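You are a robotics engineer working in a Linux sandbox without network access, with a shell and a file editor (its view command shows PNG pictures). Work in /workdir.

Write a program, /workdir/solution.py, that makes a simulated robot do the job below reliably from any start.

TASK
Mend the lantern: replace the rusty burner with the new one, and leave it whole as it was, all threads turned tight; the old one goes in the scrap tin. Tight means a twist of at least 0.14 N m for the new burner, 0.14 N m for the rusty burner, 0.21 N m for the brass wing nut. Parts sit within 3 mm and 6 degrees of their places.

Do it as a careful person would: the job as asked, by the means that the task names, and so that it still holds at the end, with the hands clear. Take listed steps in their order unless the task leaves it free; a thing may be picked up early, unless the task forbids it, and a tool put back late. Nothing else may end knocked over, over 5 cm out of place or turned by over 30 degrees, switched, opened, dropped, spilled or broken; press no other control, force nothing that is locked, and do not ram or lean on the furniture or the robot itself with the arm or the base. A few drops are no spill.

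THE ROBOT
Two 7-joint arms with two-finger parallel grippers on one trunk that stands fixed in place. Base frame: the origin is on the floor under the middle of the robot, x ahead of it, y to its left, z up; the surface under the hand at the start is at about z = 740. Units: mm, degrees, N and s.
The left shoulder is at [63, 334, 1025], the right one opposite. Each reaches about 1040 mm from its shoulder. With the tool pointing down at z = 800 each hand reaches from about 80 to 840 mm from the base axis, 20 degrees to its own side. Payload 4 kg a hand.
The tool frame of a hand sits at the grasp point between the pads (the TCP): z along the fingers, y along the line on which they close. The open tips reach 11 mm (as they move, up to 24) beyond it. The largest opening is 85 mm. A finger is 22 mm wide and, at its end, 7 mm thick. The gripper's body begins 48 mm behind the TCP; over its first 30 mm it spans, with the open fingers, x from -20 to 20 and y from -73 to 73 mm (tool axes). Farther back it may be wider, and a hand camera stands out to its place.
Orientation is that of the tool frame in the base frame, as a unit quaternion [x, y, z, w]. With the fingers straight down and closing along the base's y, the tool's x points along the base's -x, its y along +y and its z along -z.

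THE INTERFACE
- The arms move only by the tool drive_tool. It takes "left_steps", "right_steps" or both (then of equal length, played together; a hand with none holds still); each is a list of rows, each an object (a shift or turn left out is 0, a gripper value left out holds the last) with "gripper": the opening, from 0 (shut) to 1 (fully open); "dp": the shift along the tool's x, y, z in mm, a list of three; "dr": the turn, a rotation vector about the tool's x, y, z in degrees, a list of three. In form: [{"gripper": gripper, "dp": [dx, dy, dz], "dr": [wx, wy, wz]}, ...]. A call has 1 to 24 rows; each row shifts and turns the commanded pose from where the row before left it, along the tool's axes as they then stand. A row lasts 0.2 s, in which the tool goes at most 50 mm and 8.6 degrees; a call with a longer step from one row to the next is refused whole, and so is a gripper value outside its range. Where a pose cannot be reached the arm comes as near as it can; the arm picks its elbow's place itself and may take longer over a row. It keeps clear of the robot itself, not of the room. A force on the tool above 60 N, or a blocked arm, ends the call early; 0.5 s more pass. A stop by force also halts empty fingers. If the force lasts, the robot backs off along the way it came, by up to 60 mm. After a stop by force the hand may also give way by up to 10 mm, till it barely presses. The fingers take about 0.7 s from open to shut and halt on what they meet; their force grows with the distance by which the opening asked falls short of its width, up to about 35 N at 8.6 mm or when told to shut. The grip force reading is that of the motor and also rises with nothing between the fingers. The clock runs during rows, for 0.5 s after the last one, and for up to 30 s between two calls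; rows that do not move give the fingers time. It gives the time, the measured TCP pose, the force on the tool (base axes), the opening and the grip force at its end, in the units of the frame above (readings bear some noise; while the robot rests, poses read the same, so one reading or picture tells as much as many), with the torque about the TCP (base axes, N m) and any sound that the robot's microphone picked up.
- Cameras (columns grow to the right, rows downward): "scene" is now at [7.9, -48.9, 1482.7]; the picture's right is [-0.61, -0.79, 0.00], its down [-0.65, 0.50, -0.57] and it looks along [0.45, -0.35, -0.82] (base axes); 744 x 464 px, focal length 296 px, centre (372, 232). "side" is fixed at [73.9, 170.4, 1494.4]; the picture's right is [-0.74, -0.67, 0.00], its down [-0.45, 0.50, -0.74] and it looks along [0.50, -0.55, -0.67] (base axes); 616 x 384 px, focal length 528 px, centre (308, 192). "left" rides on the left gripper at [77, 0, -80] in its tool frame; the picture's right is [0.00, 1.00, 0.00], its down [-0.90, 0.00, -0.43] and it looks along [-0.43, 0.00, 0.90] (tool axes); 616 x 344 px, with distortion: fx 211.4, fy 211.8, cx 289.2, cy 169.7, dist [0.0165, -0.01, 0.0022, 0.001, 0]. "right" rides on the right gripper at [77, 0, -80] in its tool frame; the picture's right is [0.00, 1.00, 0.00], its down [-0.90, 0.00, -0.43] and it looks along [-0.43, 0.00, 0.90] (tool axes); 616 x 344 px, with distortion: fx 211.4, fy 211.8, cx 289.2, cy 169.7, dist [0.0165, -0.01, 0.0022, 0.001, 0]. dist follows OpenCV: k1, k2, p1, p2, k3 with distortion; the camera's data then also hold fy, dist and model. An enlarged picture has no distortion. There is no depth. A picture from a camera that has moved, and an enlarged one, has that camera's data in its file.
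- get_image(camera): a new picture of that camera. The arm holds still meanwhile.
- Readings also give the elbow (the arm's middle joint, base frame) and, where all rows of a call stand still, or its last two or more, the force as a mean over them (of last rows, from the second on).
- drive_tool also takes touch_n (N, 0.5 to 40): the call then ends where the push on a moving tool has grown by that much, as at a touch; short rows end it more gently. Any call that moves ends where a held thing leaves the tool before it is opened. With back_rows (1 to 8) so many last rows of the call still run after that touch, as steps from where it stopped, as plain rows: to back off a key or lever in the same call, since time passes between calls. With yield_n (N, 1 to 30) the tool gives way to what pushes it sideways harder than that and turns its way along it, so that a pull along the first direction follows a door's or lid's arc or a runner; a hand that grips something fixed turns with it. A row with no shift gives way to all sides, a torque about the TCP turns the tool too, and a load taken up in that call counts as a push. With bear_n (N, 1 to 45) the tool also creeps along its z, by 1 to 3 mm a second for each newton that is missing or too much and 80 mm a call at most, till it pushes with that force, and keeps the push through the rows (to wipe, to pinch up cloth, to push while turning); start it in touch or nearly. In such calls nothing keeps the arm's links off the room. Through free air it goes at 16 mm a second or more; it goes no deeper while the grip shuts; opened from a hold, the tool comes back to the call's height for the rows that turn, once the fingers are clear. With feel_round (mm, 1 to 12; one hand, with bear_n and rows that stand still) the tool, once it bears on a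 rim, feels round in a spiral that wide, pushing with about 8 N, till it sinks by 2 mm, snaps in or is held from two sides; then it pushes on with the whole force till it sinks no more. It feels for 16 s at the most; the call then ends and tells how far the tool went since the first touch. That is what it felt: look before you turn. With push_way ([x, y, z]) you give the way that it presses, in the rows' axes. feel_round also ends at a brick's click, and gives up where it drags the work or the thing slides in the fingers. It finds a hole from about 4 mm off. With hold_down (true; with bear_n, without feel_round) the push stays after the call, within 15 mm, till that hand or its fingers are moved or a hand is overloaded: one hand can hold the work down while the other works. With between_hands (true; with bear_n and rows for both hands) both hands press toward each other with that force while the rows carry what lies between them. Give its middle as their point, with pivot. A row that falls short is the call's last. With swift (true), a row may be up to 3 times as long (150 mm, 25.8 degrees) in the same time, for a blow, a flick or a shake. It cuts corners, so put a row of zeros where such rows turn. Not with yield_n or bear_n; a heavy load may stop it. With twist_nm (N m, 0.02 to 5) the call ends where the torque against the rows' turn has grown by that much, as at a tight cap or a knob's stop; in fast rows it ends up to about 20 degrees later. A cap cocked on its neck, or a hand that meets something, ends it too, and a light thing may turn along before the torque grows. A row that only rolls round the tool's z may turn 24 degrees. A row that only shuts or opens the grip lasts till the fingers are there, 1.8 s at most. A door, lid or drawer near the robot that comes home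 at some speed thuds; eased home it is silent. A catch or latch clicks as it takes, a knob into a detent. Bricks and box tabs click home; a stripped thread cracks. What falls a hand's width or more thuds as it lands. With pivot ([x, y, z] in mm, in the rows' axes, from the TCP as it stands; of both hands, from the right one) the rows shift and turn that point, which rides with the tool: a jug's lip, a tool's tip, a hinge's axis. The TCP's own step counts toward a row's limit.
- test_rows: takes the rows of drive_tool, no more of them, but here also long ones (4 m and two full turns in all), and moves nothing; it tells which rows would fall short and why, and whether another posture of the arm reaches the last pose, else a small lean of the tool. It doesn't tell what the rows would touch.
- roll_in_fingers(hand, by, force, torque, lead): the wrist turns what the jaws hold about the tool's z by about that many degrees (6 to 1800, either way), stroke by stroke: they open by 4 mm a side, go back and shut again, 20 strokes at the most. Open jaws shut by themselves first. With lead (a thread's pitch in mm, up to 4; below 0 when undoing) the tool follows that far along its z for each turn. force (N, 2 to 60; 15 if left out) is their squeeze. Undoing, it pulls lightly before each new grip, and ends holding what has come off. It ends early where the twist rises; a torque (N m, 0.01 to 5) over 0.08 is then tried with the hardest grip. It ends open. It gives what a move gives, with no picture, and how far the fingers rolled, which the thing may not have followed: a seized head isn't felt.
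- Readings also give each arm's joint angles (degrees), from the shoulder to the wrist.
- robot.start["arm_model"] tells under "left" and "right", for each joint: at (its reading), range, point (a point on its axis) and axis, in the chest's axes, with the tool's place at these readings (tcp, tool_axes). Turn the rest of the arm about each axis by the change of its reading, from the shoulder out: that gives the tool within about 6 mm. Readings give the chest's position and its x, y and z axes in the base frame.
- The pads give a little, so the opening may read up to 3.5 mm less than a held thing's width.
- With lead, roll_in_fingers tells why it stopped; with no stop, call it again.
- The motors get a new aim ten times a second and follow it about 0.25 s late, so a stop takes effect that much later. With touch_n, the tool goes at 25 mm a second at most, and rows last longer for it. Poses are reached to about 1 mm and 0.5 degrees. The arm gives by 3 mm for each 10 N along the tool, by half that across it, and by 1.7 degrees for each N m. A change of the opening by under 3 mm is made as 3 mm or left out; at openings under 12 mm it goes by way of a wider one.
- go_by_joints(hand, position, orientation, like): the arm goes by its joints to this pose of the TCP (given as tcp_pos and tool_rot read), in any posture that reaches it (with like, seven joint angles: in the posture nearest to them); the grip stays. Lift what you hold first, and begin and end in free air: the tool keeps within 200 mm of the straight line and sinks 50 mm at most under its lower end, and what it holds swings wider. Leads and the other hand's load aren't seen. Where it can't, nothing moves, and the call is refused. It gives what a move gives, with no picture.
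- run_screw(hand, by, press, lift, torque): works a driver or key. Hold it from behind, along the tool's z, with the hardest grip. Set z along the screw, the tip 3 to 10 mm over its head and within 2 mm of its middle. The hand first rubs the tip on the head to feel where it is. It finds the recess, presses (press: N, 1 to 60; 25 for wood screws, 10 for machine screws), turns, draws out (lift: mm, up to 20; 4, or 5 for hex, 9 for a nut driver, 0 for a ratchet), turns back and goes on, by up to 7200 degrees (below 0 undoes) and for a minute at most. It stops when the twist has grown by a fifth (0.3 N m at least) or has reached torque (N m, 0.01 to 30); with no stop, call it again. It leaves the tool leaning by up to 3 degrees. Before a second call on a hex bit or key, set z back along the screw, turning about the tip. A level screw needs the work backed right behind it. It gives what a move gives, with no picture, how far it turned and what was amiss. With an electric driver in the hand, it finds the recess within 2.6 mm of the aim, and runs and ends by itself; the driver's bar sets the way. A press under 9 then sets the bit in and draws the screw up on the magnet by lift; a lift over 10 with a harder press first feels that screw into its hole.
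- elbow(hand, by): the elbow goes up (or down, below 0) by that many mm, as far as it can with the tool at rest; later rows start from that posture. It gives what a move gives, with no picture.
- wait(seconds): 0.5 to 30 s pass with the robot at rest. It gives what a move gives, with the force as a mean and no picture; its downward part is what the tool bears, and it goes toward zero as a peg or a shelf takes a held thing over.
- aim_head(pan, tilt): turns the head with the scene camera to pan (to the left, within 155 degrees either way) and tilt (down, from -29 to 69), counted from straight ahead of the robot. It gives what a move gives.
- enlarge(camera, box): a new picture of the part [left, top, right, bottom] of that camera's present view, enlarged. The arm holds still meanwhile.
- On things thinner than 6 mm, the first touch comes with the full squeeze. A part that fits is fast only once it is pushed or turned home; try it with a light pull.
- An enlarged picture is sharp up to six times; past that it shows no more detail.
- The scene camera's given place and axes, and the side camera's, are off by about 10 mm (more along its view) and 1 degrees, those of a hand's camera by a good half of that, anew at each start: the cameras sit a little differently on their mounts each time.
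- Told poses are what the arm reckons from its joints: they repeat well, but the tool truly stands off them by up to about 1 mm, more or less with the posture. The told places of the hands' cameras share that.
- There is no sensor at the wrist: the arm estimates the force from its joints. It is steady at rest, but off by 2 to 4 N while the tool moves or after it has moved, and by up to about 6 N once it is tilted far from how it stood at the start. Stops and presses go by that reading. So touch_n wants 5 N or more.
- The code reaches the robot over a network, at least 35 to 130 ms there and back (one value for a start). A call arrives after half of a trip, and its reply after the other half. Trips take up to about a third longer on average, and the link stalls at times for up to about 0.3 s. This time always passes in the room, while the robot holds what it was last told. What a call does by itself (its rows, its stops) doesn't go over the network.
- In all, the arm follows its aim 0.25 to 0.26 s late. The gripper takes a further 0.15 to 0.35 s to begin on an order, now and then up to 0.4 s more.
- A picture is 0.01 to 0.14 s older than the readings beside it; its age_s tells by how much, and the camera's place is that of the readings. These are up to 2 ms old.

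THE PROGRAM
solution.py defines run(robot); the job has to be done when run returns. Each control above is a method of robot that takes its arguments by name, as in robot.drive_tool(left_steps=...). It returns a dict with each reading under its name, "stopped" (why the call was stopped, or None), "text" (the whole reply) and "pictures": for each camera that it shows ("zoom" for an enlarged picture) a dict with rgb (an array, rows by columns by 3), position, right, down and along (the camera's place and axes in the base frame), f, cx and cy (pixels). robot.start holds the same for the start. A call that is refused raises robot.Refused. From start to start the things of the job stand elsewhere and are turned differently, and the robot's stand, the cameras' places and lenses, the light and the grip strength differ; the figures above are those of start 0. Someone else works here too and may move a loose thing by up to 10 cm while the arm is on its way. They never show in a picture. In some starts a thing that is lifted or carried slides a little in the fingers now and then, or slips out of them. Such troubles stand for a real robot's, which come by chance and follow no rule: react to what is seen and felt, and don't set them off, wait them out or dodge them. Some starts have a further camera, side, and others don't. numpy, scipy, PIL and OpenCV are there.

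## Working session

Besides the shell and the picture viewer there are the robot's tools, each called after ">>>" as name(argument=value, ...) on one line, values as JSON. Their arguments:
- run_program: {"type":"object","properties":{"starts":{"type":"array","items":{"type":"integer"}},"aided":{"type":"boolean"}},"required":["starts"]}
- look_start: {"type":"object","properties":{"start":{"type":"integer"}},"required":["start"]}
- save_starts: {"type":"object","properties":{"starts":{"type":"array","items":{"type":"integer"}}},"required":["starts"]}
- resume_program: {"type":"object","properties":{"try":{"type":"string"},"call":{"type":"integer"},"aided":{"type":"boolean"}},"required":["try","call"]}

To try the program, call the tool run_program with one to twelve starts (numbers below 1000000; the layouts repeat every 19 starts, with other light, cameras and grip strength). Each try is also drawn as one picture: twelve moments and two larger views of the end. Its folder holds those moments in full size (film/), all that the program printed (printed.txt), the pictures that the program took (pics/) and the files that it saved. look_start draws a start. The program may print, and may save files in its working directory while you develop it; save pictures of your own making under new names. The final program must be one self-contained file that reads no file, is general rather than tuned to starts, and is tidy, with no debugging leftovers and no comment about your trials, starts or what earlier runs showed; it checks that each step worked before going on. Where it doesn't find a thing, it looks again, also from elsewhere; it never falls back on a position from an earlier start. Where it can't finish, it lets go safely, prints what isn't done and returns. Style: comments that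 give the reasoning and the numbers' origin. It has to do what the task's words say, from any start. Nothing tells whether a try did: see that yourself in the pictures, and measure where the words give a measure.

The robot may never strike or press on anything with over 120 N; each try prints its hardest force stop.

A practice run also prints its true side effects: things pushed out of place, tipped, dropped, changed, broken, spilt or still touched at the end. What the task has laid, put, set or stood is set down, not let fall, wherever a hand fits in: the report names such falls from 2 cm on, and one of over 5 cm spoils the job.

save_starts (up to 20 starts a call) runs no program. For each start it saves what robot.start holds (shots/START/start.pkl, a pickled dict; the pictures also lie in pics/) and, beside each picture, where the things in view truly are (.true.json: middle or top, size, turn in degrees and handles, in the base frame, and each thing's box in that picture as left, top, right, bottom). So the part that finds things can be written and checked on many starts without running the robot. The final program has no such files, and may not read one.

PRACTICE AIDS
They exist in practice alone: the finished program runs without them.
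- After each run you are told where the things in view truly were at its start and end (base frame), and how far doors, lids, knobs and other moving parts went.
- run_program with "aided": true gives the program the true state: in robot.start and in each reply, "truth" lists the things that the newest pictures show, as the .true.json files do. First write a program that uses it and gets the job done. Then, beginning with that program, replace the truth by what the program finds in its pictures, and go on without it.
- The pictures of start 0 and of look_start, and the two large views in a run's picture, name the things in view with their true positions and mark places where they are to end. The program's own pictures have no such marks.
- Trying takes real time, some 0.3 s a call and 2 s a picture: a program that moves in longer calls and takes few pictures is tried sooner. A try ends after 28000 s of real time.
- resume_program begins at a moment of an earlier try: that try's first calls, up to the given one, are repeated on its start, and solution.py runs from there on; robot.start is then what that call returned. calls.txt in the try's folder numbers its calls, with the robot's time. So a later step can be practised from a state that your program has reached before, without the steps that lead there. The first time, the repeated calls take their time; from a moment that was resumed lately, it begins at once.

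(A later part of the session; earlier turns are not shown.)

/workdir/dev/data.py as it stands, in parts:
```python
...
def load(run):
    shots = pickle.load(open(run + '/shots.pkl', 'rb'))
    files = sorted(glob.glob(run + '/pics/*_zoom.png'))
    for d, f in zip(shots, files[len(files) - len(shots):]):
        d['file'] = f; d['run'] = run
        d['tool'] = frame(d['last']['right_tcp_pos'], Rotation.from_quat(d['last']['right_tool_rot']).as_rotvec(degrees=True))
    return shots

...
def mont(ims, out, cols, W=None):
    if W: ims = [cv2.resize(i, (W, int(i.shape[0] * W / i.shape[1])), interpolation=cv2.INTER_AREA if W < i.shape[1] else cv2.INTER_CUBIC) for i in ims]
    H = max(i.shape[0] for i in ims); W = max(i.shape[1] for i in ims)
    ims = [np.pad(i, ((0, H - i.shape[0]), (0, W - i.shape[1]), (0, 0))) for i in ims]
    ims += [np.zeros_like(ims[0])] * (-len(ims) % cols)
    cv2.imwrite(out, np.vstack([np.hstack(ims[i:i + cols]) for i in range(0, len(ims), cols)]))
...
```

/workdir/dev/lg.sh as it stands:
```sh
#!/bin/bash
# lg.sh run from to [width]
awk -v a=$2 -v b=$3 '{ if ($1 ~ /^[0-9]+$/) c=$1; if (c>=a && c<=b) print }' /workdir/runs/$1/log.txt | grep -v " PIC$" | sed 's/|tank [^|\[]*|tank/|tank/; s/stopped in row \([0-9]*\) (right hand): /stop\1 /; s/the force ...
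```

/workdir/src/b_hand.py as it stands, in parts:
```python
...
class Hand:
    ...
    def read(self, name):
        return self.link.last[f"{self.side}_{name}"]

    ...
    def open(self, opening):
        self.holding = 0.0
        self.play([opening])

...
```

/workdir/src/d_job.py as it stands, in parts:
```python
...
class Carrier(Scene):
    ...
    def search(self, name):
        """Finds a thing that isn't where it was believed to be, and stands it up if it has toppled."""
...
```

>>> run_program(starts=[40,32,43,44,45,46,47,48], aided=true)

```text
start 40: the program ran to its end; ended at 1098 s after 522 calls; force stops 0; side effects: none; picture: runs/049_start40/film.png
truly, at the start (base frame, mm): lantern tank middle [585.0, -230.0, 820.0], turned -75.0 degrees; globe cup middle [585.0, -230.0, 805.0], turned -75.0 degrees; glass globe middle [585.0, -230.0, 842.0], turned -75.0 degrees; lantern hood middle [585.0, -230.0, 913.0], turned -75.0 degrees; new burner middle [554.0, 34.0, 759.0], turned 68.0 degrees; brass wing nut middle [570.0, -172.0, 896.0], turned -75.0 degrees; brass wing nut middle [600.0, -288.0, 896.0], turned -75.0 degrees; rusty burner middle [585.0, -230.0, 802.0], turned -75.0 degrees; scrap tin top [575.0, -450.0, 744.0], turned -90.0 degrees; scrap tin middle [575.0, -450.0, 757.0], turned -90.0 degrees
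truly, at the end (base frame, mm): lantern tank middle [585.0, -229.0, 820.0], turned -74.0 degrees; globe cup middle [584.0, -228.0, 805.0], turned -74.0 degrees; glass globe middle [585.0, -229.0, 842.0], turned -73.0 degrees; lantern hood middle [585.0, -229.0, 913.0], turned -74.0 degrees; new burner middle [585.0, -229.0, 802.0], turned -120.0 degrees; brass wing nut middle [568.0, -171.0, 896.0], turned 27.0 degrees; brass wing nut middle [601.0, -287.0, 896.0], turned 28.0 degrees; rusty burner middle [576.0, -450.0, 763.0], turned 153.0 degrees; scrap tin top [575.0, -450.0, 744.0], turned -90.0 degrees; fork bracket middle [510.0, 292.0, 802.0], turned -90.0 degrees; scrap tin middle [575.0, -450.0, 757.0], turned -90.0 degrees; fork bracket middle [585.0, 292.0, 802.0], turned -90.0 degrees; lantern leaflet middle [817.0, -559.0, 873.0], turned -95.0 degrees
DROP 321 globe refit/put_on/_drop 542 -142 858
! 321 the part slipped out of the fingers
DROP 432 far nut pick_up/_drop 369 -219 783
! 432 the part slipped out of the fingers
DROP 518 lantern put_back/carry_lantern/set_down/_drop 585 -230 935
! 518 the part slipped out of the fingers
The lantern is whole again with the new burner in it, and the rusty one is in the scrap tin.

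start 32: the program ran to its end; ended at 1060 s after 505 calls; force stops 0; side effects: none; picture: runs/049_start32/film.png
truly, at the start (base frame, mm): lantern tank middle [481.0, -70.0, 820.0], turned -165.0 degrees; globe cup middle [481.0, -70.0, 805.0], turned -165.0 degrees; glass globe middle [481.0, -70.0, 842.0], turned -165.0 degrees; lantern hood middle [481.0, -70.0, 913.0], turned -165.0 degrees; new burner middle [612.0, -110.0, 759.0], turned -58.0 degrees; brass wing nut middle [539.0, -55.0, 896.0], turned -165.0 degrees; brass wing nut middle [423.0, -85.0, 896.0], turned -165.0 degrees; rusty burner middle [481.0, -70.0, 802.0], turned -165.0 degrees; scrap tin top [604.0, -287.0, 744.0], turned -18.0 degrees; scrap tin middle [604.0, -287.0, 757.0], turned -18.0 degrees; fork bracket middle [510.0, 342.0, 802.0], turned -90.0 degrees; fork bracket middle [585.0, 342.0, 802.0], turned -90.0 degrees
truly, at the end (base frame, mm): lantern tank middle [482.0, -70.0, 820.0], turned -165.0 degrees; globe cup middle [482.0, -70.0, 805.0], turned 120.0 degrees; glass globe middle [482.0, -70.0, 842.0], turned -164.0 degrees; lantern hood middle [482.0, -70.0, 913.0], turned -165.0 degrees; new burner middle [482.0, -70.0, 802.0], turned -157.0 degrees; brass wing nut middle [539.0, -55.0, 896.0], turned -41.0 degrees; brass wing nut middle [424.0, -86.0, 896.0], turned -71.0 degrees; rusty burner middle [605.0, -286.0, 763.0], turned -28.0 degrees; scrap tin top [604.0, -287.0, 744.0], turned -18.0 degrees; fork bracket middle [510.0, 342.0, 802.0], turned -90.0 degrees; fork bracket middle [585.0, 342.0, 802.0], turned -90.0 degrees; scrap tin middle [604.0, -287.0, 757.0], turned -18.0 degrees
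DROP 178 globe take_off/_drop 523 -114 891
! 178 the part slipped out of the fingers
DROP 212 cup park/set_down/travel/_drop 364 -295 824
! 212 the part slipped out of the fingers
DROP 501 lantern put_back/carry_lantern/set_down/_drop 482 -70 926
! 501 the part slipped out of the fingers
The lantern is whole again with the new burner in it, and the rusty one is in the scrap tin.

start 43: the program ran to its end; ended at 643 s after 284 calls; force stops 0; side effects: none; picture: runs/049_start43/film.png
truly, at the start (base frame, mm): lantern tank middle [590.0, -231.0, 820.0], turned -88.0 degrees; globe cup middle [590.0, -231.0, 805.0], turned -88.0 degrees; glass globe middle [590.0, -231.0, 842.0], turned -88.0 degrees; lantern hood middle [590.0, -231.0, 913.0], turned -88.0 degrees; new burner middle [498.0, -89.0, 759.0], turned -169.0 degrees; brass wing nut middle [588.0, -171.0, 896.0], turned -88.0 degrees; brass wing nut middle [593.0, -291.0, 896.0], turned -88.0 degrees; rusty burner middle [590.0, -231.0, 802.0], turned -88.0 degrees; scrap tin top [575.0, -400.0, 744.0], turned -90.0 degrees; scrap tin middle [575.0, -400.0, 757.0], turned -90.0 degrees; lantern leaflet middle [844.0, -423.0, 873.0], turned -91.0 degrees
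truly, at the end (base frame, mm): lantern tank middle [544.0, -141.0, 820.0], turned 47.0 degrees; globe cup middle [544.0, -143.0, 805.0], turned 52.0 degrees; glass globe middle [544.0, -142.0, 842.0], turned 57.0 degrees; lantern hood middle [519.0, -226.0, 759.0], turned 55.0 degrees; new burner middle [380.0, -340.0, 759.0], turned -168.0 degrees; brass wing nut middle [369.0, -110.0, 750.0], turned -16.0 degrees; brass wing nut middle [370.0, -220.0, 750.0], turned 165.0 degrees; rusty burner middle [544.0, -141.0, 802.0], turned 47.0 degrees; scrap tin top [575.0, -400.0, 744.0], turned -90.0 degrees; lantern leaflet middle [844.0, -423.0, 873.0], turned -91.0 degrees; scrap tin middle [575.0, -400.0, 757.0], turned -90.0 degrees; fork bracket middle [510.0, 342.0, 802.0], turned -90.0 degrees; fork bracket middle [585.0, 342.0, 802.0], turned -90.0 degrees
DROP 35 new park/set_down/travel/_drop 391 -266 784
! 35 the part slipped out of the fingers
DROP 66 lantern draw_near/carry_lantern/set_down/_drop 541 -140 948
! 66 the part slipped out of the fingers
DROP 163 far nut park/set_down/travel/_drop 412 -115 837
! 163 the part slipped out of the fingers
DROP 196 hood park/set_down/travel/_drop 573 -261 849
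! 196 the part slipped out of the fingers
! 244 the hood is out of reach
! 273 the hood is out of reach
! 275 the hood is not to be found
Stopped: the hood is not to be found. Not done: take the hood off; take the globe off; take the globe cup off; put the rusty burner in the scrap tin; fit the new burner; fit the globe cup; fit the globe; fit the hood; fit the near wing nut; fit the far wing nut; put the lantern back.

start 44: the program ran to its end; ended at 705 s after 356 calls; force stops 0; side effects: lantern old was dropped, not set down; picture: runs/049_start44/film.png
truly, at the start (base frame, mm): lantern tank middle [703.0, -140.0, 820.0], turned -80.0 degrees; globe cup middle [703.0, -140.0, 805.0], turned -80.0 degrees; glass globe middle [703.0, -140.0, 842.0], turned -80.0 degrees; lantern hood middle [703.0, -140.0, 913.0], turned -80.0 degrees; new burner middle [636.0, -314.0, 759.0], turned 145.0 degrees; brass wing nut middle [693.0, -81.0, 896.0], turned -80.0 degrees; brass wing nut middle [714.0, -200.0, 896.0], turned -80.0 degrees; rusty burner middle [703.0, -140.0, 802.0], turned -80.0 degrees; scrap tin top [675.0, -450.0, 744.0], turned -90.0 degrees; fork bracket middle [610.0, 292.0, 802.0], turned -90.0 degrees; fork bracket middle [685.0, 292.0, 802.0], turned -90.0 degrees
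truly, at the end (base frame, mm): lantern tank middle [544.0, -144.0, 820.0], turned -13.0 degrees; globe cup middle [381.0, -451.0, 746.0], turned 17.0 degrees; glass globe middle [471.0, -310.0, 781.0], turned 17.0 degrees; lantern hood middle [391.0, -581.0, 777.0], turned -15.0 degrees; new burner middle [381.0, -340.0, 759.0], turned 148.0 degrees; brass wing nut middle [371.0, -110.0, 750.0], turned -45.0 degrees; brass wing nut middle [371.0, -219.0, 750.0], turned -15.0 degrees; rusty burner middle [533.0, 91.0, 757.0], turned -62.0 degrees; scrap tin top [675.0, -450.0, 744.0], turned -90.0 degrees; fork bracket middle [610.0, 292.0, 802.0], turned -90.0 degrees; fork bracket middle [685.0, 292.0, 802.0], turned -90.0 degrees; scrap tin middle [675.0, -450.0, 757.0], turned -90.0 degrees; lantern leaflet middle [863.0, -459.0, 873.0], turned -95.0 degrees
DROP 35 new park/set_down/travel/_drop 543 -323 784
! 35 the part slipped out of the fingers
DROP 80 lantern carry_lantern/set_down/travel/_drop 579 -140 943
! 80 the part slipped out of the fingers
DROP 291 rusty scrap/travel/_drop 556 -174 868
! 291 the part slipped out of the fingers
! 300 the rusty burner is out of reach
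! 348 the rusty burner is not to be found
Stopped: the rusty burner is not to be found. Not done: put the rusty burner in the scrap tin; fit the new burner; fit the globe cup; fit the globe; fit the hood; fit the near wing nut; fit the far wing nut; put the lantern back.

start 45: the program ran to its end; ended at 1120 s after 533 calls; force stops 0; side effects: none; picture: runs/049_start45/film.png
truly, at the start (base frame, mm): lantern tank middle [553.0, -148.0, 820.0], turned -123.0 degrees; globe cup middle [553.0, -148.0, 805.0], turned -123.0 degrees; glass globe middle [553.0, -148.0, 842.0], turned -123.0 degrees; lantern hood middle [553.0, -148.0, 913.0], turned -123.0 degrees; new burner middle [550.0, 121.0, 759.0], turned 106.0 degrees; brass wing nut middle [586.0, -98.0, 896.0], turned -123.0 degrees; brass wing nut middle [520.0, -198.0, 896.0], turned -123.0 degrees; rusty burner middle [553.0, -148.0, 802.0], turned -123.0 degrees; scrap tin top [575.0, -400.0, 744.0], turned -90.0 degrees; scrap tin middle [575.0, -400.0, 757.0], turned -90.0 degrees; fork bracket middle [510.0, 342.0, 802.0], turned -90.0 degrees; fork bracket middle [585.0, 342.0, 802.0], turned -90.0 degrees; lantern leaflet middle [788.0, -332.0, 873.0], turned -88.0 degrees
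truly, at the end (base frame, mm): lantern tank middle [553.0, -148.0, 820.0], turned -123.0 degrees; globe cup middle [554.0, -147.0, 805.0], turned -123.0 degrees; glass globe middle [553.0, -148.0, 842.0], turned -123.0 degrees; lantern hood middle [553.0, -147.0, 913.0], turned -123.0 degrees; new burner middle [553.0, -148.0, 802.0], turned 51.0 degrees; brass wing nut middle [586.0, -97.0, 896.0], turned -41.0 degrees; brass wing nut middle [521.0, -198.0, 896.0], turned -13.0 degrees; rusty burner middle [576.0, -400.0, 763.0], turned -26.0 degrees; scrap tin top [575.0, -400.0, 744.0], turned -90.0 degrees; fork bracket middle [510.0, 342.0, 802.0], turned -90.0 degrees; lantern leaflet middle [788.0, -332.0, 873.0], turned -88.0 degrees; fork bracket middle [585.0, 342.0, 802.0], turned -90.0 degrees; scrap tin middle [575.0, -400.0, 757.0], turned -90.0 degrees
DROP 49 lantern carry_lantern/set_down/travel/_drop 545 -143 943
! 49 the part slipped out of the fingers
! 111 the part slipped out of the fingers
DROP 188 hood park/set_down/travel/_drop 495 -281 840
! 188 the part slipped out of the fingers
DROP 237 cup take_off/_drop 541 -143 846
! 237 the part slipped out of the fingers
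The lantern is whole again with the new burner in it, and the rusty one is in the scrap tin.

start 46: the program ran to its end; ended at 578 s after 299 calls; force stops 0; side effects: feeder post0 tipped; feeder post0 was pushed out of place; picture: runs/049_start46/film.png
truly, at the start (base frame, mm): lantern tank middle [516.0, -273.0, 820.0], turned -72.0 degrees; globe cup middle [516.0, -273.0, 805.0], turned -72.0 degrees; glass globe middle [516.0, -273.0, 842.0], turned -72.0 degrees; lantern hood middle [516.0, -273.0, 913.0], turned -72.0 degrees; new burner middle [676.0, -110.0, 759.0], turned 75.0 degrees; brass wing nut middle [497.0, -216.0, 896.0], turned -72.0 degrees; brass wing nut middle [535.0, -330.0, 896.0], turned -72.0 degrees; rusty burner middle [516.0, -273.0, 802.0], turned -72.0 degrees; scrap tin top [625.0, -450.0, 744.0], turned -90.0 degrees; scrap tin middle [625.0, -450.0, 757.0], turned -90.0 degrees
truly, at the end (base frame, mm): lantern tank middle [540.0, -142.0, 820.0], turned -15.0 degrees; globe cup middle [486.0, -195.0, 763.0], turned -102.0 degrees; glass globe middle [470.0, -311.0, 781.0], turned 17.0 degrees; lantern hood middle [390.0, -580.0, 777.0], turned -15.0 degrees; new burner middle [381.0, -340.0, 759.0], turned 75.0 degrees; brass wing nut middle [371.0, -111.0, 750.0], turned -45.0 degrees; brass wing nut middle [370.0, -221.0, 750.0], turned -16.0 degrees; rusty burner middle [540.0, -142.0, 802.0], turned -15.0 degrees; scrap tin top [625.0, -450.0, 744.0], turned -90.0 degrees; fork bracket middle [635.0, 292.0, 802.0], turned -90.0 degrees; fork bracket middle [560.0, 359.0, 786.0], turned -90.0 degrees; red spinner bar middle [780.0, 420.0, 748.0], turned -90.0 degrees; scrap tin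 middle [625.0, -450.0, 757.0], turned -90.0 degrees
DROP 178 globe take_off/shed_cup/_drop 539 -143 866
! 178 the part slipped out of the fingers
DROP 213 cup park/set_down/travel/_drop 504 -177 864
! 213 the part slipped out of the fingers
! 247 the globe cup is out of reach
! 255 the right hand does not get to its place
! 264 the right hand does not get to its place
! 273 the right hand does not get to its place
! 282 the right hand does not get to its place
! 291 the right hand does not get to its place
Stopped: the right hand does not get to its place. Not done: take the globe cup off; put the rusty burner in the scrap tin; fit the new burner; fit the globe cup; fit the globe; fit the hood; fit the near wing nut; fit the far wing nut; put the lantern back.

start 47: the program ran to its end; ended at 1117 s after 526 calls; force stops 0; side effects: none; picture: runs/049_start47/film.png
truly, at the start (base frame, mm): lantern tank middle [641.0, -156.0, 820.0], turned -130.0 degrees; globe cup middle [641.0, -156.0, 805.0], turned -130.0 degrees; glass globe middle [641.0, -156.0, 842.0], turned -130.0 degrees; lantern hood middle [641.0, -156.0, 913.0], turned -130.0 degrees; new burner middle [500.0, 49.0, 759.0], turned -82.0 degrees; brass wing nut middle [680.0, -111.0, 896.0], turned -130.0 degrees; brass wing nut middle [602.0, -202.0, 896.0], turned -130.0 degrees; rusty burner middle [641.0, -156.0, 802.0], turned -130.0 degrees; scrap tin top [575.0, -400.0, 744.0], turned -90.0 degrees; scrap tin middle [575.0, -400.0, 757.0], turned -90.0 degrees
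truly, at the end (base frame, mm): lantern tank middle [640.0, -157.0, 820.0], turned -130.0 degrees; globe cup middle [641.0, -156.0, 805.0], turned -129.0 degrees; glass globe middle [641.0, -156.0, 842.0], turned -129.0 degrees; lantern hood middle [641.0, -157.0, 913.0], turned -129.0 degrees; new burner middle [640.0, -157.0, 802.0], turned -145.0 degrees; brass wing nut middle [679.0, -111.0, 896.0], turned -23.0 degrees; brass wing nut middle [602.0, -203.0, 896.0], turned -12.0 degrees; rusty burner middle [576.0, -399.0, 763.0], turned -27.0 degrees; scrap tin top [575.0, -400.0, 744.0], turned -90.0 degrees; fork bracket middle [510.0, 342.0, 802.0], turned -90.0 degrees; fork bracket middle [585.0, 342.0, 802.0], turned -90.0 degrees; scrap tin middle [575.0, -400.0, 757.0], turned -90.0 degrees; lantern leaflet middle [787.0, -512.0, 873.0], turned -95.0 degrees
DROP 162 hood park/set_down/travel/_drop 445 -418 837
! 162 the part slipped out of the fingers
DROP 178 hood park/set_down/travel/_drop 438 -443 836
! 178 the part slipped out of the fingers
DROP 376 hood refit/put_on/_drop 543 -144 924
! 376 the part slipped out of the fingers
The lantern is whole again with the new burner in it, and the rusty one is in the scrap tin.

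start 48: the program ran to its end; ended at 1265 s after 632 calls; force stops 0; side effects: none; picture: runs/049_start48/film.png
truly, at the start (base frame, mm): lantern tank middle [723.0, -153.0, 820.0], turned -12.0 degrees; globe cup middle [723.0, -153.0, 805.0], turned -12.0 degrees; glass globe middle [723.0, -153.0, 842.0], turned -12.0 degrees; lantern hood middle [723.0, -153.0, 913.0], turned -12.0 degrees; new burner middle [681.0, 55.0, 759.0], turned 151.0 degrees; brass wing nut middle [665.0, -141.0, 896.0], turned -12.0 degrees; brass wing nut middle [782.0, -165.0, 896.0], turned -12.0 degrees; rusty burner middle [723.0, -153.0, 802.0], turned -12.0 degrees; scrap tin top [675.0, -400.0, 744.0], turned -90.0 degrees; fork bracket middle [610.0, 342.0, 802.0], turned -90.0 degrees
truly, at the end (base frame, mm): lantern tank middle [724.0, -154.0, 820.0], turned -12.0 degrees; globe cup middle [724.0, -154.0, 805.0], turned 21.0 degrees; glass globe middle [725.0, -153.0, 842.0], turned -9.0 degrees; lantern hood middle [724.0, -154.0, 913.0], turned -12.0 degrees; new burner middle [724.0, -154.0, 802.0], turned 28.0 degrees; brass wing nut middle [665.0, -141.0, 896.0], turned 106.0 degrees; brass wing nut middle [782.0, -166.0, 896.0], turned 85.0 degrees; rusty burner middle [675.0, -399.0, 763.0], turned 150.0 degrees; scrap tin top [675.0, -400.0, 744.0], turned -90.0 degrees; scrap tin middle [675.0, -400.0, 757.0], turned -90.0 degrees; fork bracket middle [610.0, 342.0, 802.0], turned -90.0 degrees; fork bracket middle [685.0, 343.0, 802.0], turned -90.0 degrees
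DROP 166 hood park/set_down/_drop 391 -580 796
! 166 the part slipped out of the fingers
DROP 320 cup refit/put_on/travel/_drop 470 -213 825
! 320 the part slipped out of the fingers
DROP 355 globe refit/put_on/_drop 543 -145 884
! 355 the part slipped out of the fingers
DROP 370 globe take_off/shed_cup/_drop 541 -147 870
! 370 the part slipped out of the fingers
DROP 409 hood refit/put_on/_drop 544 -144 948
! 409 the part slipped out of the fingers
DROP 456 near nut refit/put_on/travel/_drop 446 -123 938
! 456 the part slipped out of the fingers
! 504 the near wing nut is held askew
The lantern is whole again with the new burner in it, and the rusty one is in the scrap tin.
```

```bash
cd /workdir && dev/lg.sh 049_start46 212 258 170 | grep -v "look_round"; python - <<'EOF'
import cv2,glob
exec(open('/workdir/dev/data.py').read())
ims=[]
for r in ('049_start43','049_start44','049_start46'):
    im=cv2.imread('runs/%s/film.png'%r); ims.append(im[600:])
cv2.imwrite('tmp/a.png',np.vstack(ims))
EOF
```

```text
213 t466 park/set_down/travel R16 [504.2 -177.2 864.1] b-42 F[-1 0 -0] Tz-0.07 w0.0 J-3,2,50,-64 e-268,1376 L31 |tank 540 -142 820 y-15 t0 
   # TROUBLE park/set_down/travel: ('the part slipped out of the fingers',)
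214 t468 recover/let_go/open R1 [504.4 -176.4 864.1] b-42 F[0 1 -1] Tz-0.09 w66.8 J-3,3,50,-64 e-267,1376 L31 |tank 540 -142 820 y-15 t0 
215 t469 recover/clear_of R2 [504.2 -177.1 880.2] b-42 F[-0 1 -1] Tz-0.20 w66.8 J-3,2,52,-64 e-270,1382 L32 |tank 540 -142 820 y-15 t0 
216 t470 recover/go_over/lift_elbow Relbow [504.2 -177.2 879.8] b-42 F[-0 1 -1] Tz-0.21 w66.8 J-3,2,52,-64 e-270,1381 L31 |tank 540 -142 820 y-15 t0 
217 t471 recover/go_over/travel R3 [540.5 -141.5 838.1] b-47 F[-0 1 0] Tz-0.08 w66.8 J-1,2,52,-69 e-239,1344 L32 |tank 540 -142 820 y-15 t0 
   # fit measure_lantern/on_bench lantern r0.53 at [540.7 -141.0 740.0] d[0.1 0.1 0.0 | -0.0 -0.0 0.1] err 0.7 1.0 h0.4 (t0 z740)
   # fit recover/on_lantern cup r0.17 at [539.7 -140.6 799.0] d[-1.1 0.1 0.0 | 0.0 0.0 0.0] err 53.7 54.4 h87.4 (t138 z734)
220 t474 search/find/rise_to R5 [540.5 -141.2 938.7] b-47 F[0 1 -0] Tz0.00 w66.8 J-1,1,66,-69 e-253,1376 L31 |tank 540 -142 820 y-15 t0 
221 t476 search/find/travel R1 [540.1 -141.0 939.2] b-47 F[0 1 -1] Tz-0.04 w85.2 J-1,1,66,-69 e-253,1377 L32 |tank 540 -142 820 y-15 t0 
223 t480 search/find/travel R16 [484.1 -195.2 798.7] b45 F[0 1 1] Tz-0.14 w85.2 J-19,20,39,9 e-314,1351 L32 |cup 486 -195 763 y-102 t138 |tank 540 -142 820 y-15 t0 
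   # fit find/at_rest cup r0.17 at [489.2 -195.0 740.0] d[5.2 -0.0 -0.0 | 0.0 -0.0 0.0] err 3.2 -0.0 h-78.0 (t138 z734)
   # fit find/at_rest cup r0.19 at [490.0 -197.4 740.0] d[-6.0 2.4 -0.0 | -0.0 -0.0 -130.0] err 4.0 -2.4 h-28.0 (t138 z734)
225 t485 search/find/travel R14 [223.4 56.8 799.3] b-30 F[-0 1 -1] Tz-0.07 w85.2 J8,-8,35,-90 e-99,1368 L32 |nut 371 -111 750 y-45 t0 |tank 540 -142 820 y-15 t0 
   # fit find/at_rest cup r0.14 at [223.5 58.4 740.0] d[0.5 1.4 0.0 | -0.0 -0.0 -0.0] err -262.5 253.4 h-78.0 (t138 z734)
   # fit find/at_rest cup r0.15 at [218.8 59.0 740.0] d[4.2 -2.0 0.0 | 0.0 -0.0 -80.1] err -267.2 254.0 h21.9 (t138 z734)
227 t492 search/find/travel R24 [359.2 42.2 863.2] b130 F[1 1 0] Tz-0.04 w85.2 J-24,35,66,44 e-133,1342 L32 |nut 371 -111 750 y-45 t0 |tank 540 -142 820 y-15 t0 
228 t496 search/find/travel R15 [414.3 36.5 801.3] b-165 F[1 1 -0] Tz0.05 w85.2 J-24,78,31,70 e-165,1348 L31 |nut 371 -111 750 y-45 t0 |tank 540 -142 820 y-15 t0 
   # fit find/at_rest cup r0.10 at [418.6 38.0 740.0] d[-2.4 -1.0 -0.0 | 0.0 0.0 -0.0] err -67.4 233.0 h-78.0 (t138 z734)
   # fit find/at_rest cup r0.10 at [419.4 35.0 740.0] d[1.6 4.0 -0.0 | -0.0 0.0 40.0] err -66.6 230.0 h-38.0 (t138 z734)
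242 t519 search/find/travel R24 [483.5 -196.0 839.0] b43 F[-1 0 -1] Tz0.01 w85.2 J-2,1,44,24 e-270,1376 L32 |cup 486 -195 763 y-102 t138 |tank 540 -142 820 y-15 t0 
243 t520 search/find/travel R1 [483.5 -196.4 799.5] b45 F[-0 0 -0] Tz-0.08 w85.2 J-2,2,37,26 e-265,1359 L32 |cup 486 -195 763 y-102 t138 |tank 540 -142 820 y-15 t0 
   # fit find/at_rest cup r0.19 at [489.0 -194.9 740.0] d[5.0 0.1 -0.0 | 0.0 -0.0 -0.0] err 3.0 0.1 h-78.0 (t138 z734)
   # fit find/at_rest cup r0.19 at [490.1 -196.9 740.0] d[-6.1 1.9 -0.0 | -0.0 0.0 150.0] err 4.1 -1.9 h72.0 (t138 z734)
245 t528 search/find/travel R23 [628.0 280.8 815.2] b45 F[0 0 -1] Tz0.01 w85.2 J21,-22,54,5 e-18,1160 L32 |bracket 635 292 802 y-90 t0 |tank 540 -142 820 y-15 t0 
246 t530 find/travel/arrive R1 [630.4 279.7 803.1] b45 F[-0 1 -1] Tz-0.11 w85.2 J35,-38,55,10 e-2,1144 L31 |bracket 635 292 802 y-90 t0 |tank 540 -142 820 y-15 t0 
   # fit find/at_rest cup r0.13 at [639.7 287.6 740.0] d[5.7 2.6 0.0 | 0.0 -0.0 -0.0] err 153.7 482.6 h-78.0 (t138 z734)
   # fit find/at_rest cup r0.14 at [631.6 289.2 740.0] d[2.4 -4.2 -0.0 | 0.0 0.0 80.0] err 145.6 484.2 h2.0 (t138 z734)
   # TROUBLE search/find/choose_grip: ('the globe cup is out of reach',)
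256 t541 recover/let_go/open R1 [583.4 224.7 961.9] b55 F[0 1 -1] Tz-0.06 w85.2 J35,-33,65,22 e-43,1268 L31 |bracket 635 292 802 y-90 t0 |tank 540 -142 820 y-15 t0 
257 t542 recover/clear_of R2 [583.4 224.7 961.9] b55 F[0 1 -1] Tz-0.05 w85.2 J35,-33,65,22 e-43,1268 L31 |bracket 635 292 802 y-90 t0 |tank 540 -142 820 y-15 t0 
258 t543 search/find/travel R1 [583.4 224.7 961.9] b55 F[0 1 -1] Tz-0.05 w85.2 J35,-33,65,22 e-43,1268 L31 |bracket 635 292 802 y-90 t0 |tank 540 -142 820 y-15 t0 
```

View /workdir/tmp/a.png

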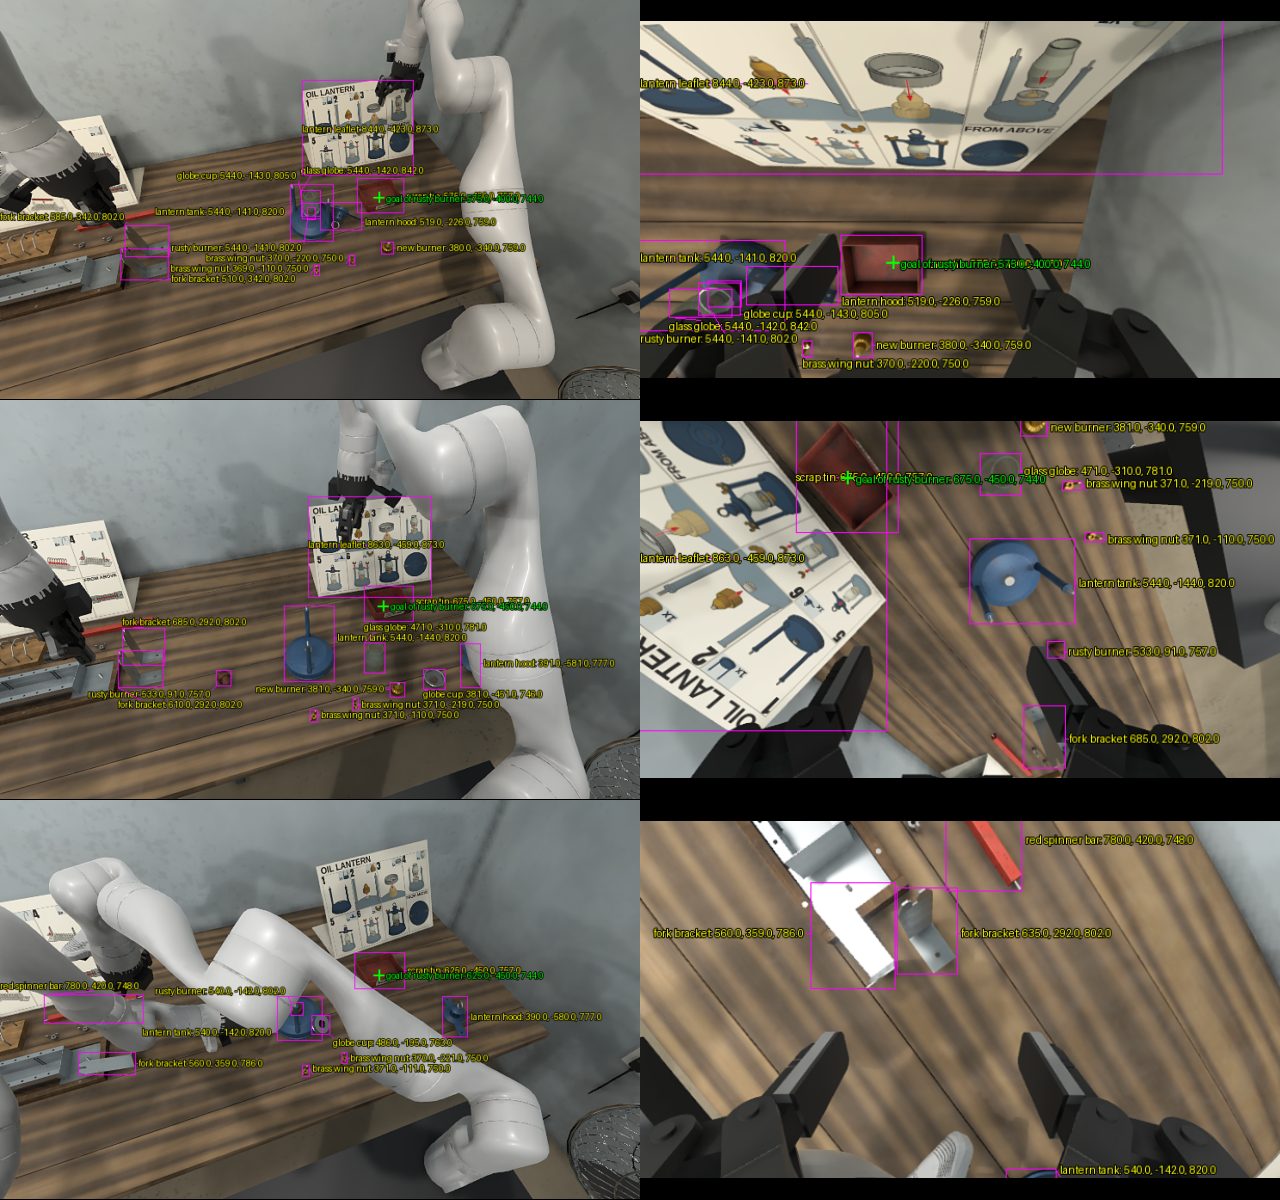

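```bash
cd /workdir && python - <<'EOF'
import glob,re
for f in sorted(glob.glob('runs/0*/log.txt')):
    L=[l for l in open(f).read().split('\n')]
    try: drops={int(l.split()[1]) for l in open(f.replace('log.txt','printed.txt')) if l.startswith('DROP')}
    except: drops=set()
    last=None
    for i,l in enumerate(L):
        m=re.match(r'(\d+) t(\d+) (\S*) ',l)
        if not m: continue
        if 'shut' in m.group(3) or 'comes_free' in m.group(3): last=(int(m.group(2)),re.search(r'\[(.*?)\]',l).group(1))
        if 'held thing left' in l and int(m.group(1)) not in drops and last:
            print(f[5:-8],m.group(1),'dt',int(m.group(2))-last[0],m.group(3),'from',last[1],'at',re.search(r'\[(.*?)\]',l).group(1),l.split('|')[1][:40] if '|' in l else '')
EOF
dev/lg.sh 049_start43 195 212 170
```

```text
034_start1 205 dt 5 set_down/travel from 541.5 -143.3 828.2 at 568.2 -341.4 822.7 burner 562 -289 759 y33 t0 
037_start1 433 dt 3 refit/put_on/travel from 369.3 -224.3 766.5 at 447.6 -248.1 832.1 nut 417 -239 750 y-168 t0 
038_start2 471 dt 109 refit/screw_home/stroke_back from 369.9 -219.8 765.6 at 602.5 -168.3 930.0 nut 606 -163 897 y22 t0 
038_start9 354 dt 4 refit/put_on/travel from 371.7 -109.9 765.7 at 420.2 -117.3 869.4 nut 452 -102 750 y26 t179 
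041_start16 35 dt 3 park/set_down/travel from 457.2 -117.4 768.0 at 415.7 -235.0 784.0 burner 419 -236 759 y-96 t0 
041_start16 468 dt 2 put_back/carry_lantern/pick_up from 541.8 -144.6 926.9 at 543.0 -144.1 947.8 hood 541 -143 913 y135 t0 
041_start30 35 dt 7 park/set_down/travel from 510.6 47.9 767.8 at 379.9 -296.6 784.5 burner 376 -295 759 y-11 t0 
042_start8 204 dt 0 shut from 549.3 -429.5 771.3 at 549.3 -429.5 771.3 nut 535 -425 747 y-29 t98 
042_start8 205 dt 0 rise_to from 549.3 -429.5 771.3 at 550.4 -429.5 814.8 nut 535 -425 747 y-29 t98 
048_start37 34 dt 5 park/set_down/travel from 651.1 -48.0 768.1 at 379.4 -339.9 784.6 burner 381 -339 759 y102 t1 
048_start37 379 dt 4 refit/put_on/travel from 370.1 -110.2 766.1 at 414.4 -117.5 846.8 nut 405 -115 750 y-22 t0 
049_start45 111 dt 7 park/set_down/travel from 483.1 -126.4 925.4 at 375.0 -110.2 822.9 nut 374 -110 750 y122 t0 
196 t461 park/set_down/travel R20 [572.6 -261.1 849.1] b31 F[1 -0 -2] Tz-0.19 w0.0 J16,-13,53,34 e-255,1347 L32 |hood 526 -222 771 y37 t90 |tank 544 -141 820 y47 t0 
   # TROUBLE park/set_down/travel: ('the part slipped out of the fingers',)
197 t462 recover/let_go/open R1 [572.5 -261.1 849.2] b31 F[0 0 0] Tz-0.12 w55.5 J16,-13,53,34 e-255,1347 L31 |hood 526 -222 771 y37 t90 |tank 544 -141 820 y47 t0 
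198 t464 recover/clear_of R5 [572.8 -261.1 904.0] b31 F[0 -1 -2] Tz-0.07 w55.5 J17,-11,61,33 e-261,1366 L31 |hood 526 -222 771 y37 t90 |tank 544 -141 820 y47 t0 
199 t465 search/find/rise_to R2 [572.6 -261.1 940.2] b31 F[0 -0 -2] Tz-0.15 w55.5 J19,-11,66,33 e-260,1375 L31 |globe 544 -143 842 y57 t0 |tank 544 -141 820 y47 t0 
200 t466 search/find/travel R1 [572.8 -260.9 940.2] b31 F[1 -1 -0] Tz0.08 w85.2 J19,-11,67,33 e-261,1374 L31 |globe 544 -143 842 y57 t0 |tank 544 -141 820 y47 t0 
202 t468 search/find/travel R6 [534.9 -231.3 864.5] b-0 F[2 1 0] Tz-0.02 w85.2 J23,-17,53,3 e-225,1364 L32 |hood 526 -222 771 y37 t90 |tank 544 -141 820 y47 t0 
   # fit find/at_rest hood r0.31 at [534.3 -224.4 740.0] d[-0.7 6.6 0.0 | -0.0 0.0 43.1] err 8.3 -2.4 h6.1 (t90 z722)
   # fit find/at_rest hood r0.24 at [526.2 -220.5 740.0] d[8.8 -10.5 0.0 | 0.0 -0.0 158.0] err 0.2 1.5 h-59.0 (t90 z722)
   # fit find/at_rest hood r0.24 at [531.9 -222.7 740.0] d[3.1 -8.3 0.0 | -0.0 0.0 -69.6] err 5.9 -0.7 h73.4 (t90 z722)
204 t476 search/find/travel R13 [749.3 -489.3 864.9] b0 F[-0 1 1] Tz-0.12 w85.2 J21,-21,70,23 e-380,1239 L32 |leaflet 844 -423 873 y-91 t0 |tank 544 -141 820 y47 t0 
   # fit find/at_rest hood r0.21 at [767.1 -485.8 740.0] d[16.1 3.2 -0.0 | 0.0 0.0 80.5] err 242.1 -263.8 h43.5 (t90 z721)
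   # fit find/at_rest hood r0.19 at [754.5 -480.4 740.0] d[-3.5 -8.6 -0.0 | 0.0 -0.0 85.6] err 229.5 -258.4 h48.6 (t90 z721)
   # fit find/at_rest hood r0.20 at [755.2 -477.7 740.0] d[-4.2 -11.3 -0.0 | 0.0 -0.0 78.5] err 230.2 -255.7 h41.5 (t90 z721)
206 t482 search/find/travel R5 [767.5 -627.9 865.0] b0 F[0 0 0] Tz-0.13 w85.2 J19,-26,70,34 e-473,1202 L32 |leaflet 844 -423 873 y-91 t0 |tank 544 -141 820 y47 t0 
207 t483 find/travel/arrive R1 [766.7 -631.9 866.6] b-0 F[0 -0 -0] Tz-0.20 w85.2 J19,-26,69,33 e-471,1204 L32 |leaflet 844 -423 873 y-91 t0 |tank 544 -141 820 y47 t0 
208 t484 find/travel/arrive R1 [766.7 -629.9 865.7] b0 F[-0 -0 -0] Tz-0.18 w85.2 J19,-26,69,34 e-472,1205 L32 |leaflet 844 -423 873 y-91 t0 |tank 544 -141 820 y47 t0 
   # fit find/at_rest hood r0.15 at [775.1 -615.0 740.0] d[3.1 15.0 0.0 | -0.0 -0.0 -73.6] err 250.1 -393.0 h68.4 (t90 z721)
   # fit find/at_rest hood r0.16 at [774.4 -627.1 740.0] d[-2.4 -2.9 -0.0 | -0.0 -0.0 139.7] err 249.4 -405.1 h-78.3 (t90 z721)
   # fit find/at_rest hood r0.17 at [769.5 -618.2 740.0] d[2.5 -11.8 0.0 | 0.0 0.0 -99.8] err 244.5 -396.2 h42.2 (t90 z721)
210 t492 find/look_round/travel R24 [764.9 -629.2 992.0] b0 F[-0 0 -1] Tz-0.26 w85.2 J21,-28,95,25 e-503,1182 L31 |leaflet 844 -423 873 y-91 t0 |tank 544 -141 820 y47 t0 
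211 t493 find/look_round/travel R4 [765.4 -628.9 991.7] b1 F[-0 -0 -0] Tz-0.21 w85.2 J21,-28,96,25 e-505,1179 L31 |leaflet 844 -423 873 y-91 t0 |tank 544 -141 820 y47 t0 
212 t499 look_round/travel/arrive R24 [585.1 -332.3 1057.3] b97 F[0 -0 0] Tz-0.18 w85.2 J2,-8,78,103 e-345,1403 L32 |globe 544 -143 842 y57 t0 |tank 544 -141 820 y47 t0 
```

```bash
cd /workdir && dev/lg.sh 049_start43 0 200 400 | grep -v "^   #" | awk '{match($0,/tank [0-9-]+ [0-9-]+ [0-9]+ y[0-9-]+/); s=substr($0,RSTART,RLENGTH); if (s!=p) print substr($0,1,100), s; p=s}' | cut -c1-150 | tail -22; python - <<'EOF'
exec(open('/workdir/dev/data.py').read())
ims=[]
for r,cs in (('049_start43',(201,203,243)),('049_start46',(222,224)),('049_start44',(299,))):
    S=load('runs/'+r)
    for c in cs:
        d=min(S,key=lambda d:abs(d['call']-c)); ims.append(cv2.imread(d['file'])); print(r,d['call'],d['where'])
mont(ims,'tmp/a.png',3,440)
EOF
```

```text
1 t14 survey/unfold Lgo_by_joints [430.3 259.9 1080.2] b100 F[1 -1 1] Tz0.10 w85.2 J-6,1,81,-111 e32 tank 590 -231 820 y-88
63 t104 draw_near/carry_lantern/pick_up R4 [590.9 -231.8 942.5] b-28 F[0 0 -6] Tz-0.17 w37.6 J-10,6, tank 590 -231 835 y-88
64 t107 carry_lantern/set_down/travel R9 [540.3 -140.7 942.3] b45 F[2 -2 -6] Tz0.00 w37.6 J-29,18,68 tank 540 -140 835 y-15
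66 t110 draw_near/carry_lantern/set_down R1 [540.8 -139.7 948.4] b45 F[2 -1 7] Tz0.03 w4.0 J-29,18,6 tank 541 -139 820 y46
67 t112 recover/let_go/open R1 [540.9 -140.1 948.1] b45 F[0 -1 -1] Tz-0.06 w62.4 J-29,18,69,10 e-316 tank 541 -139 820 y45
81 t134 go_over/keep_hold/hold_down L5 [532.5 -83.2 798.2] b99 F[-4 12 32] Tz-0.39 w0.0 J-16,-106,43 tank 542 -140 820 y45
91 t156 take_off/unscrew/turn R8 [500.5 -183.3 913.0] b-165 F[-0 3 -1] Tz0.00 w14.0 J-90,63,88,125 e tank 542 -140 820 y46
93 t164 take_off/unscrew/turn R8 [500.9 -183.5 913.6] b-165 F[-2 1 0] Tz-0.17 w14.0 J-92,64,90,124 e tank 542 -141 820 y46
97 t181 take_off/unscrew/turn R8 [501.1 -184.4 914.1] b-165 F[-0 -1 -0] Tz0.10 w14.0 J-92,64,91,124  tank 543 -141 820 y46
99 t189 take_off/unscrew/turn R8 [501.8 -184.1 914.8] b-165 F[1 -0 -0] Tz0.06 w14.0 J-93,65,91,123 e tank 542 -141 820 y46
100 t195 take_off/unscrew/stroke_back R16 [501.5 -184.4 914.9] b15 F[1 1 -0] Tz0.04 w14.0 J37,-21,61 tank 543 -141 820 y46
105 t216 take_off/unscrew/turn R8 [501.9 -185.3 915.7] b-165 F[-4 -2 1] Tz0.00 w14.0 J-77,52,78,133  tank 543 -141 820 y47
146 t339 take_off/unscrew/stroke_back R16 [585.7 -98.0 915.0] b17 F[2 -1 2] Tz0.00 w14.0 J52,-37,77, tank 544 -141 820 y47
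049_start43 201 recover/search/find
049_start43 203 search/find/at_rest
049_start43 244 search/find/at_rest
049_start46 222 recover/search/find
049_start46 224 search/find/at_rest
049_start44 300 recover/search/find
```

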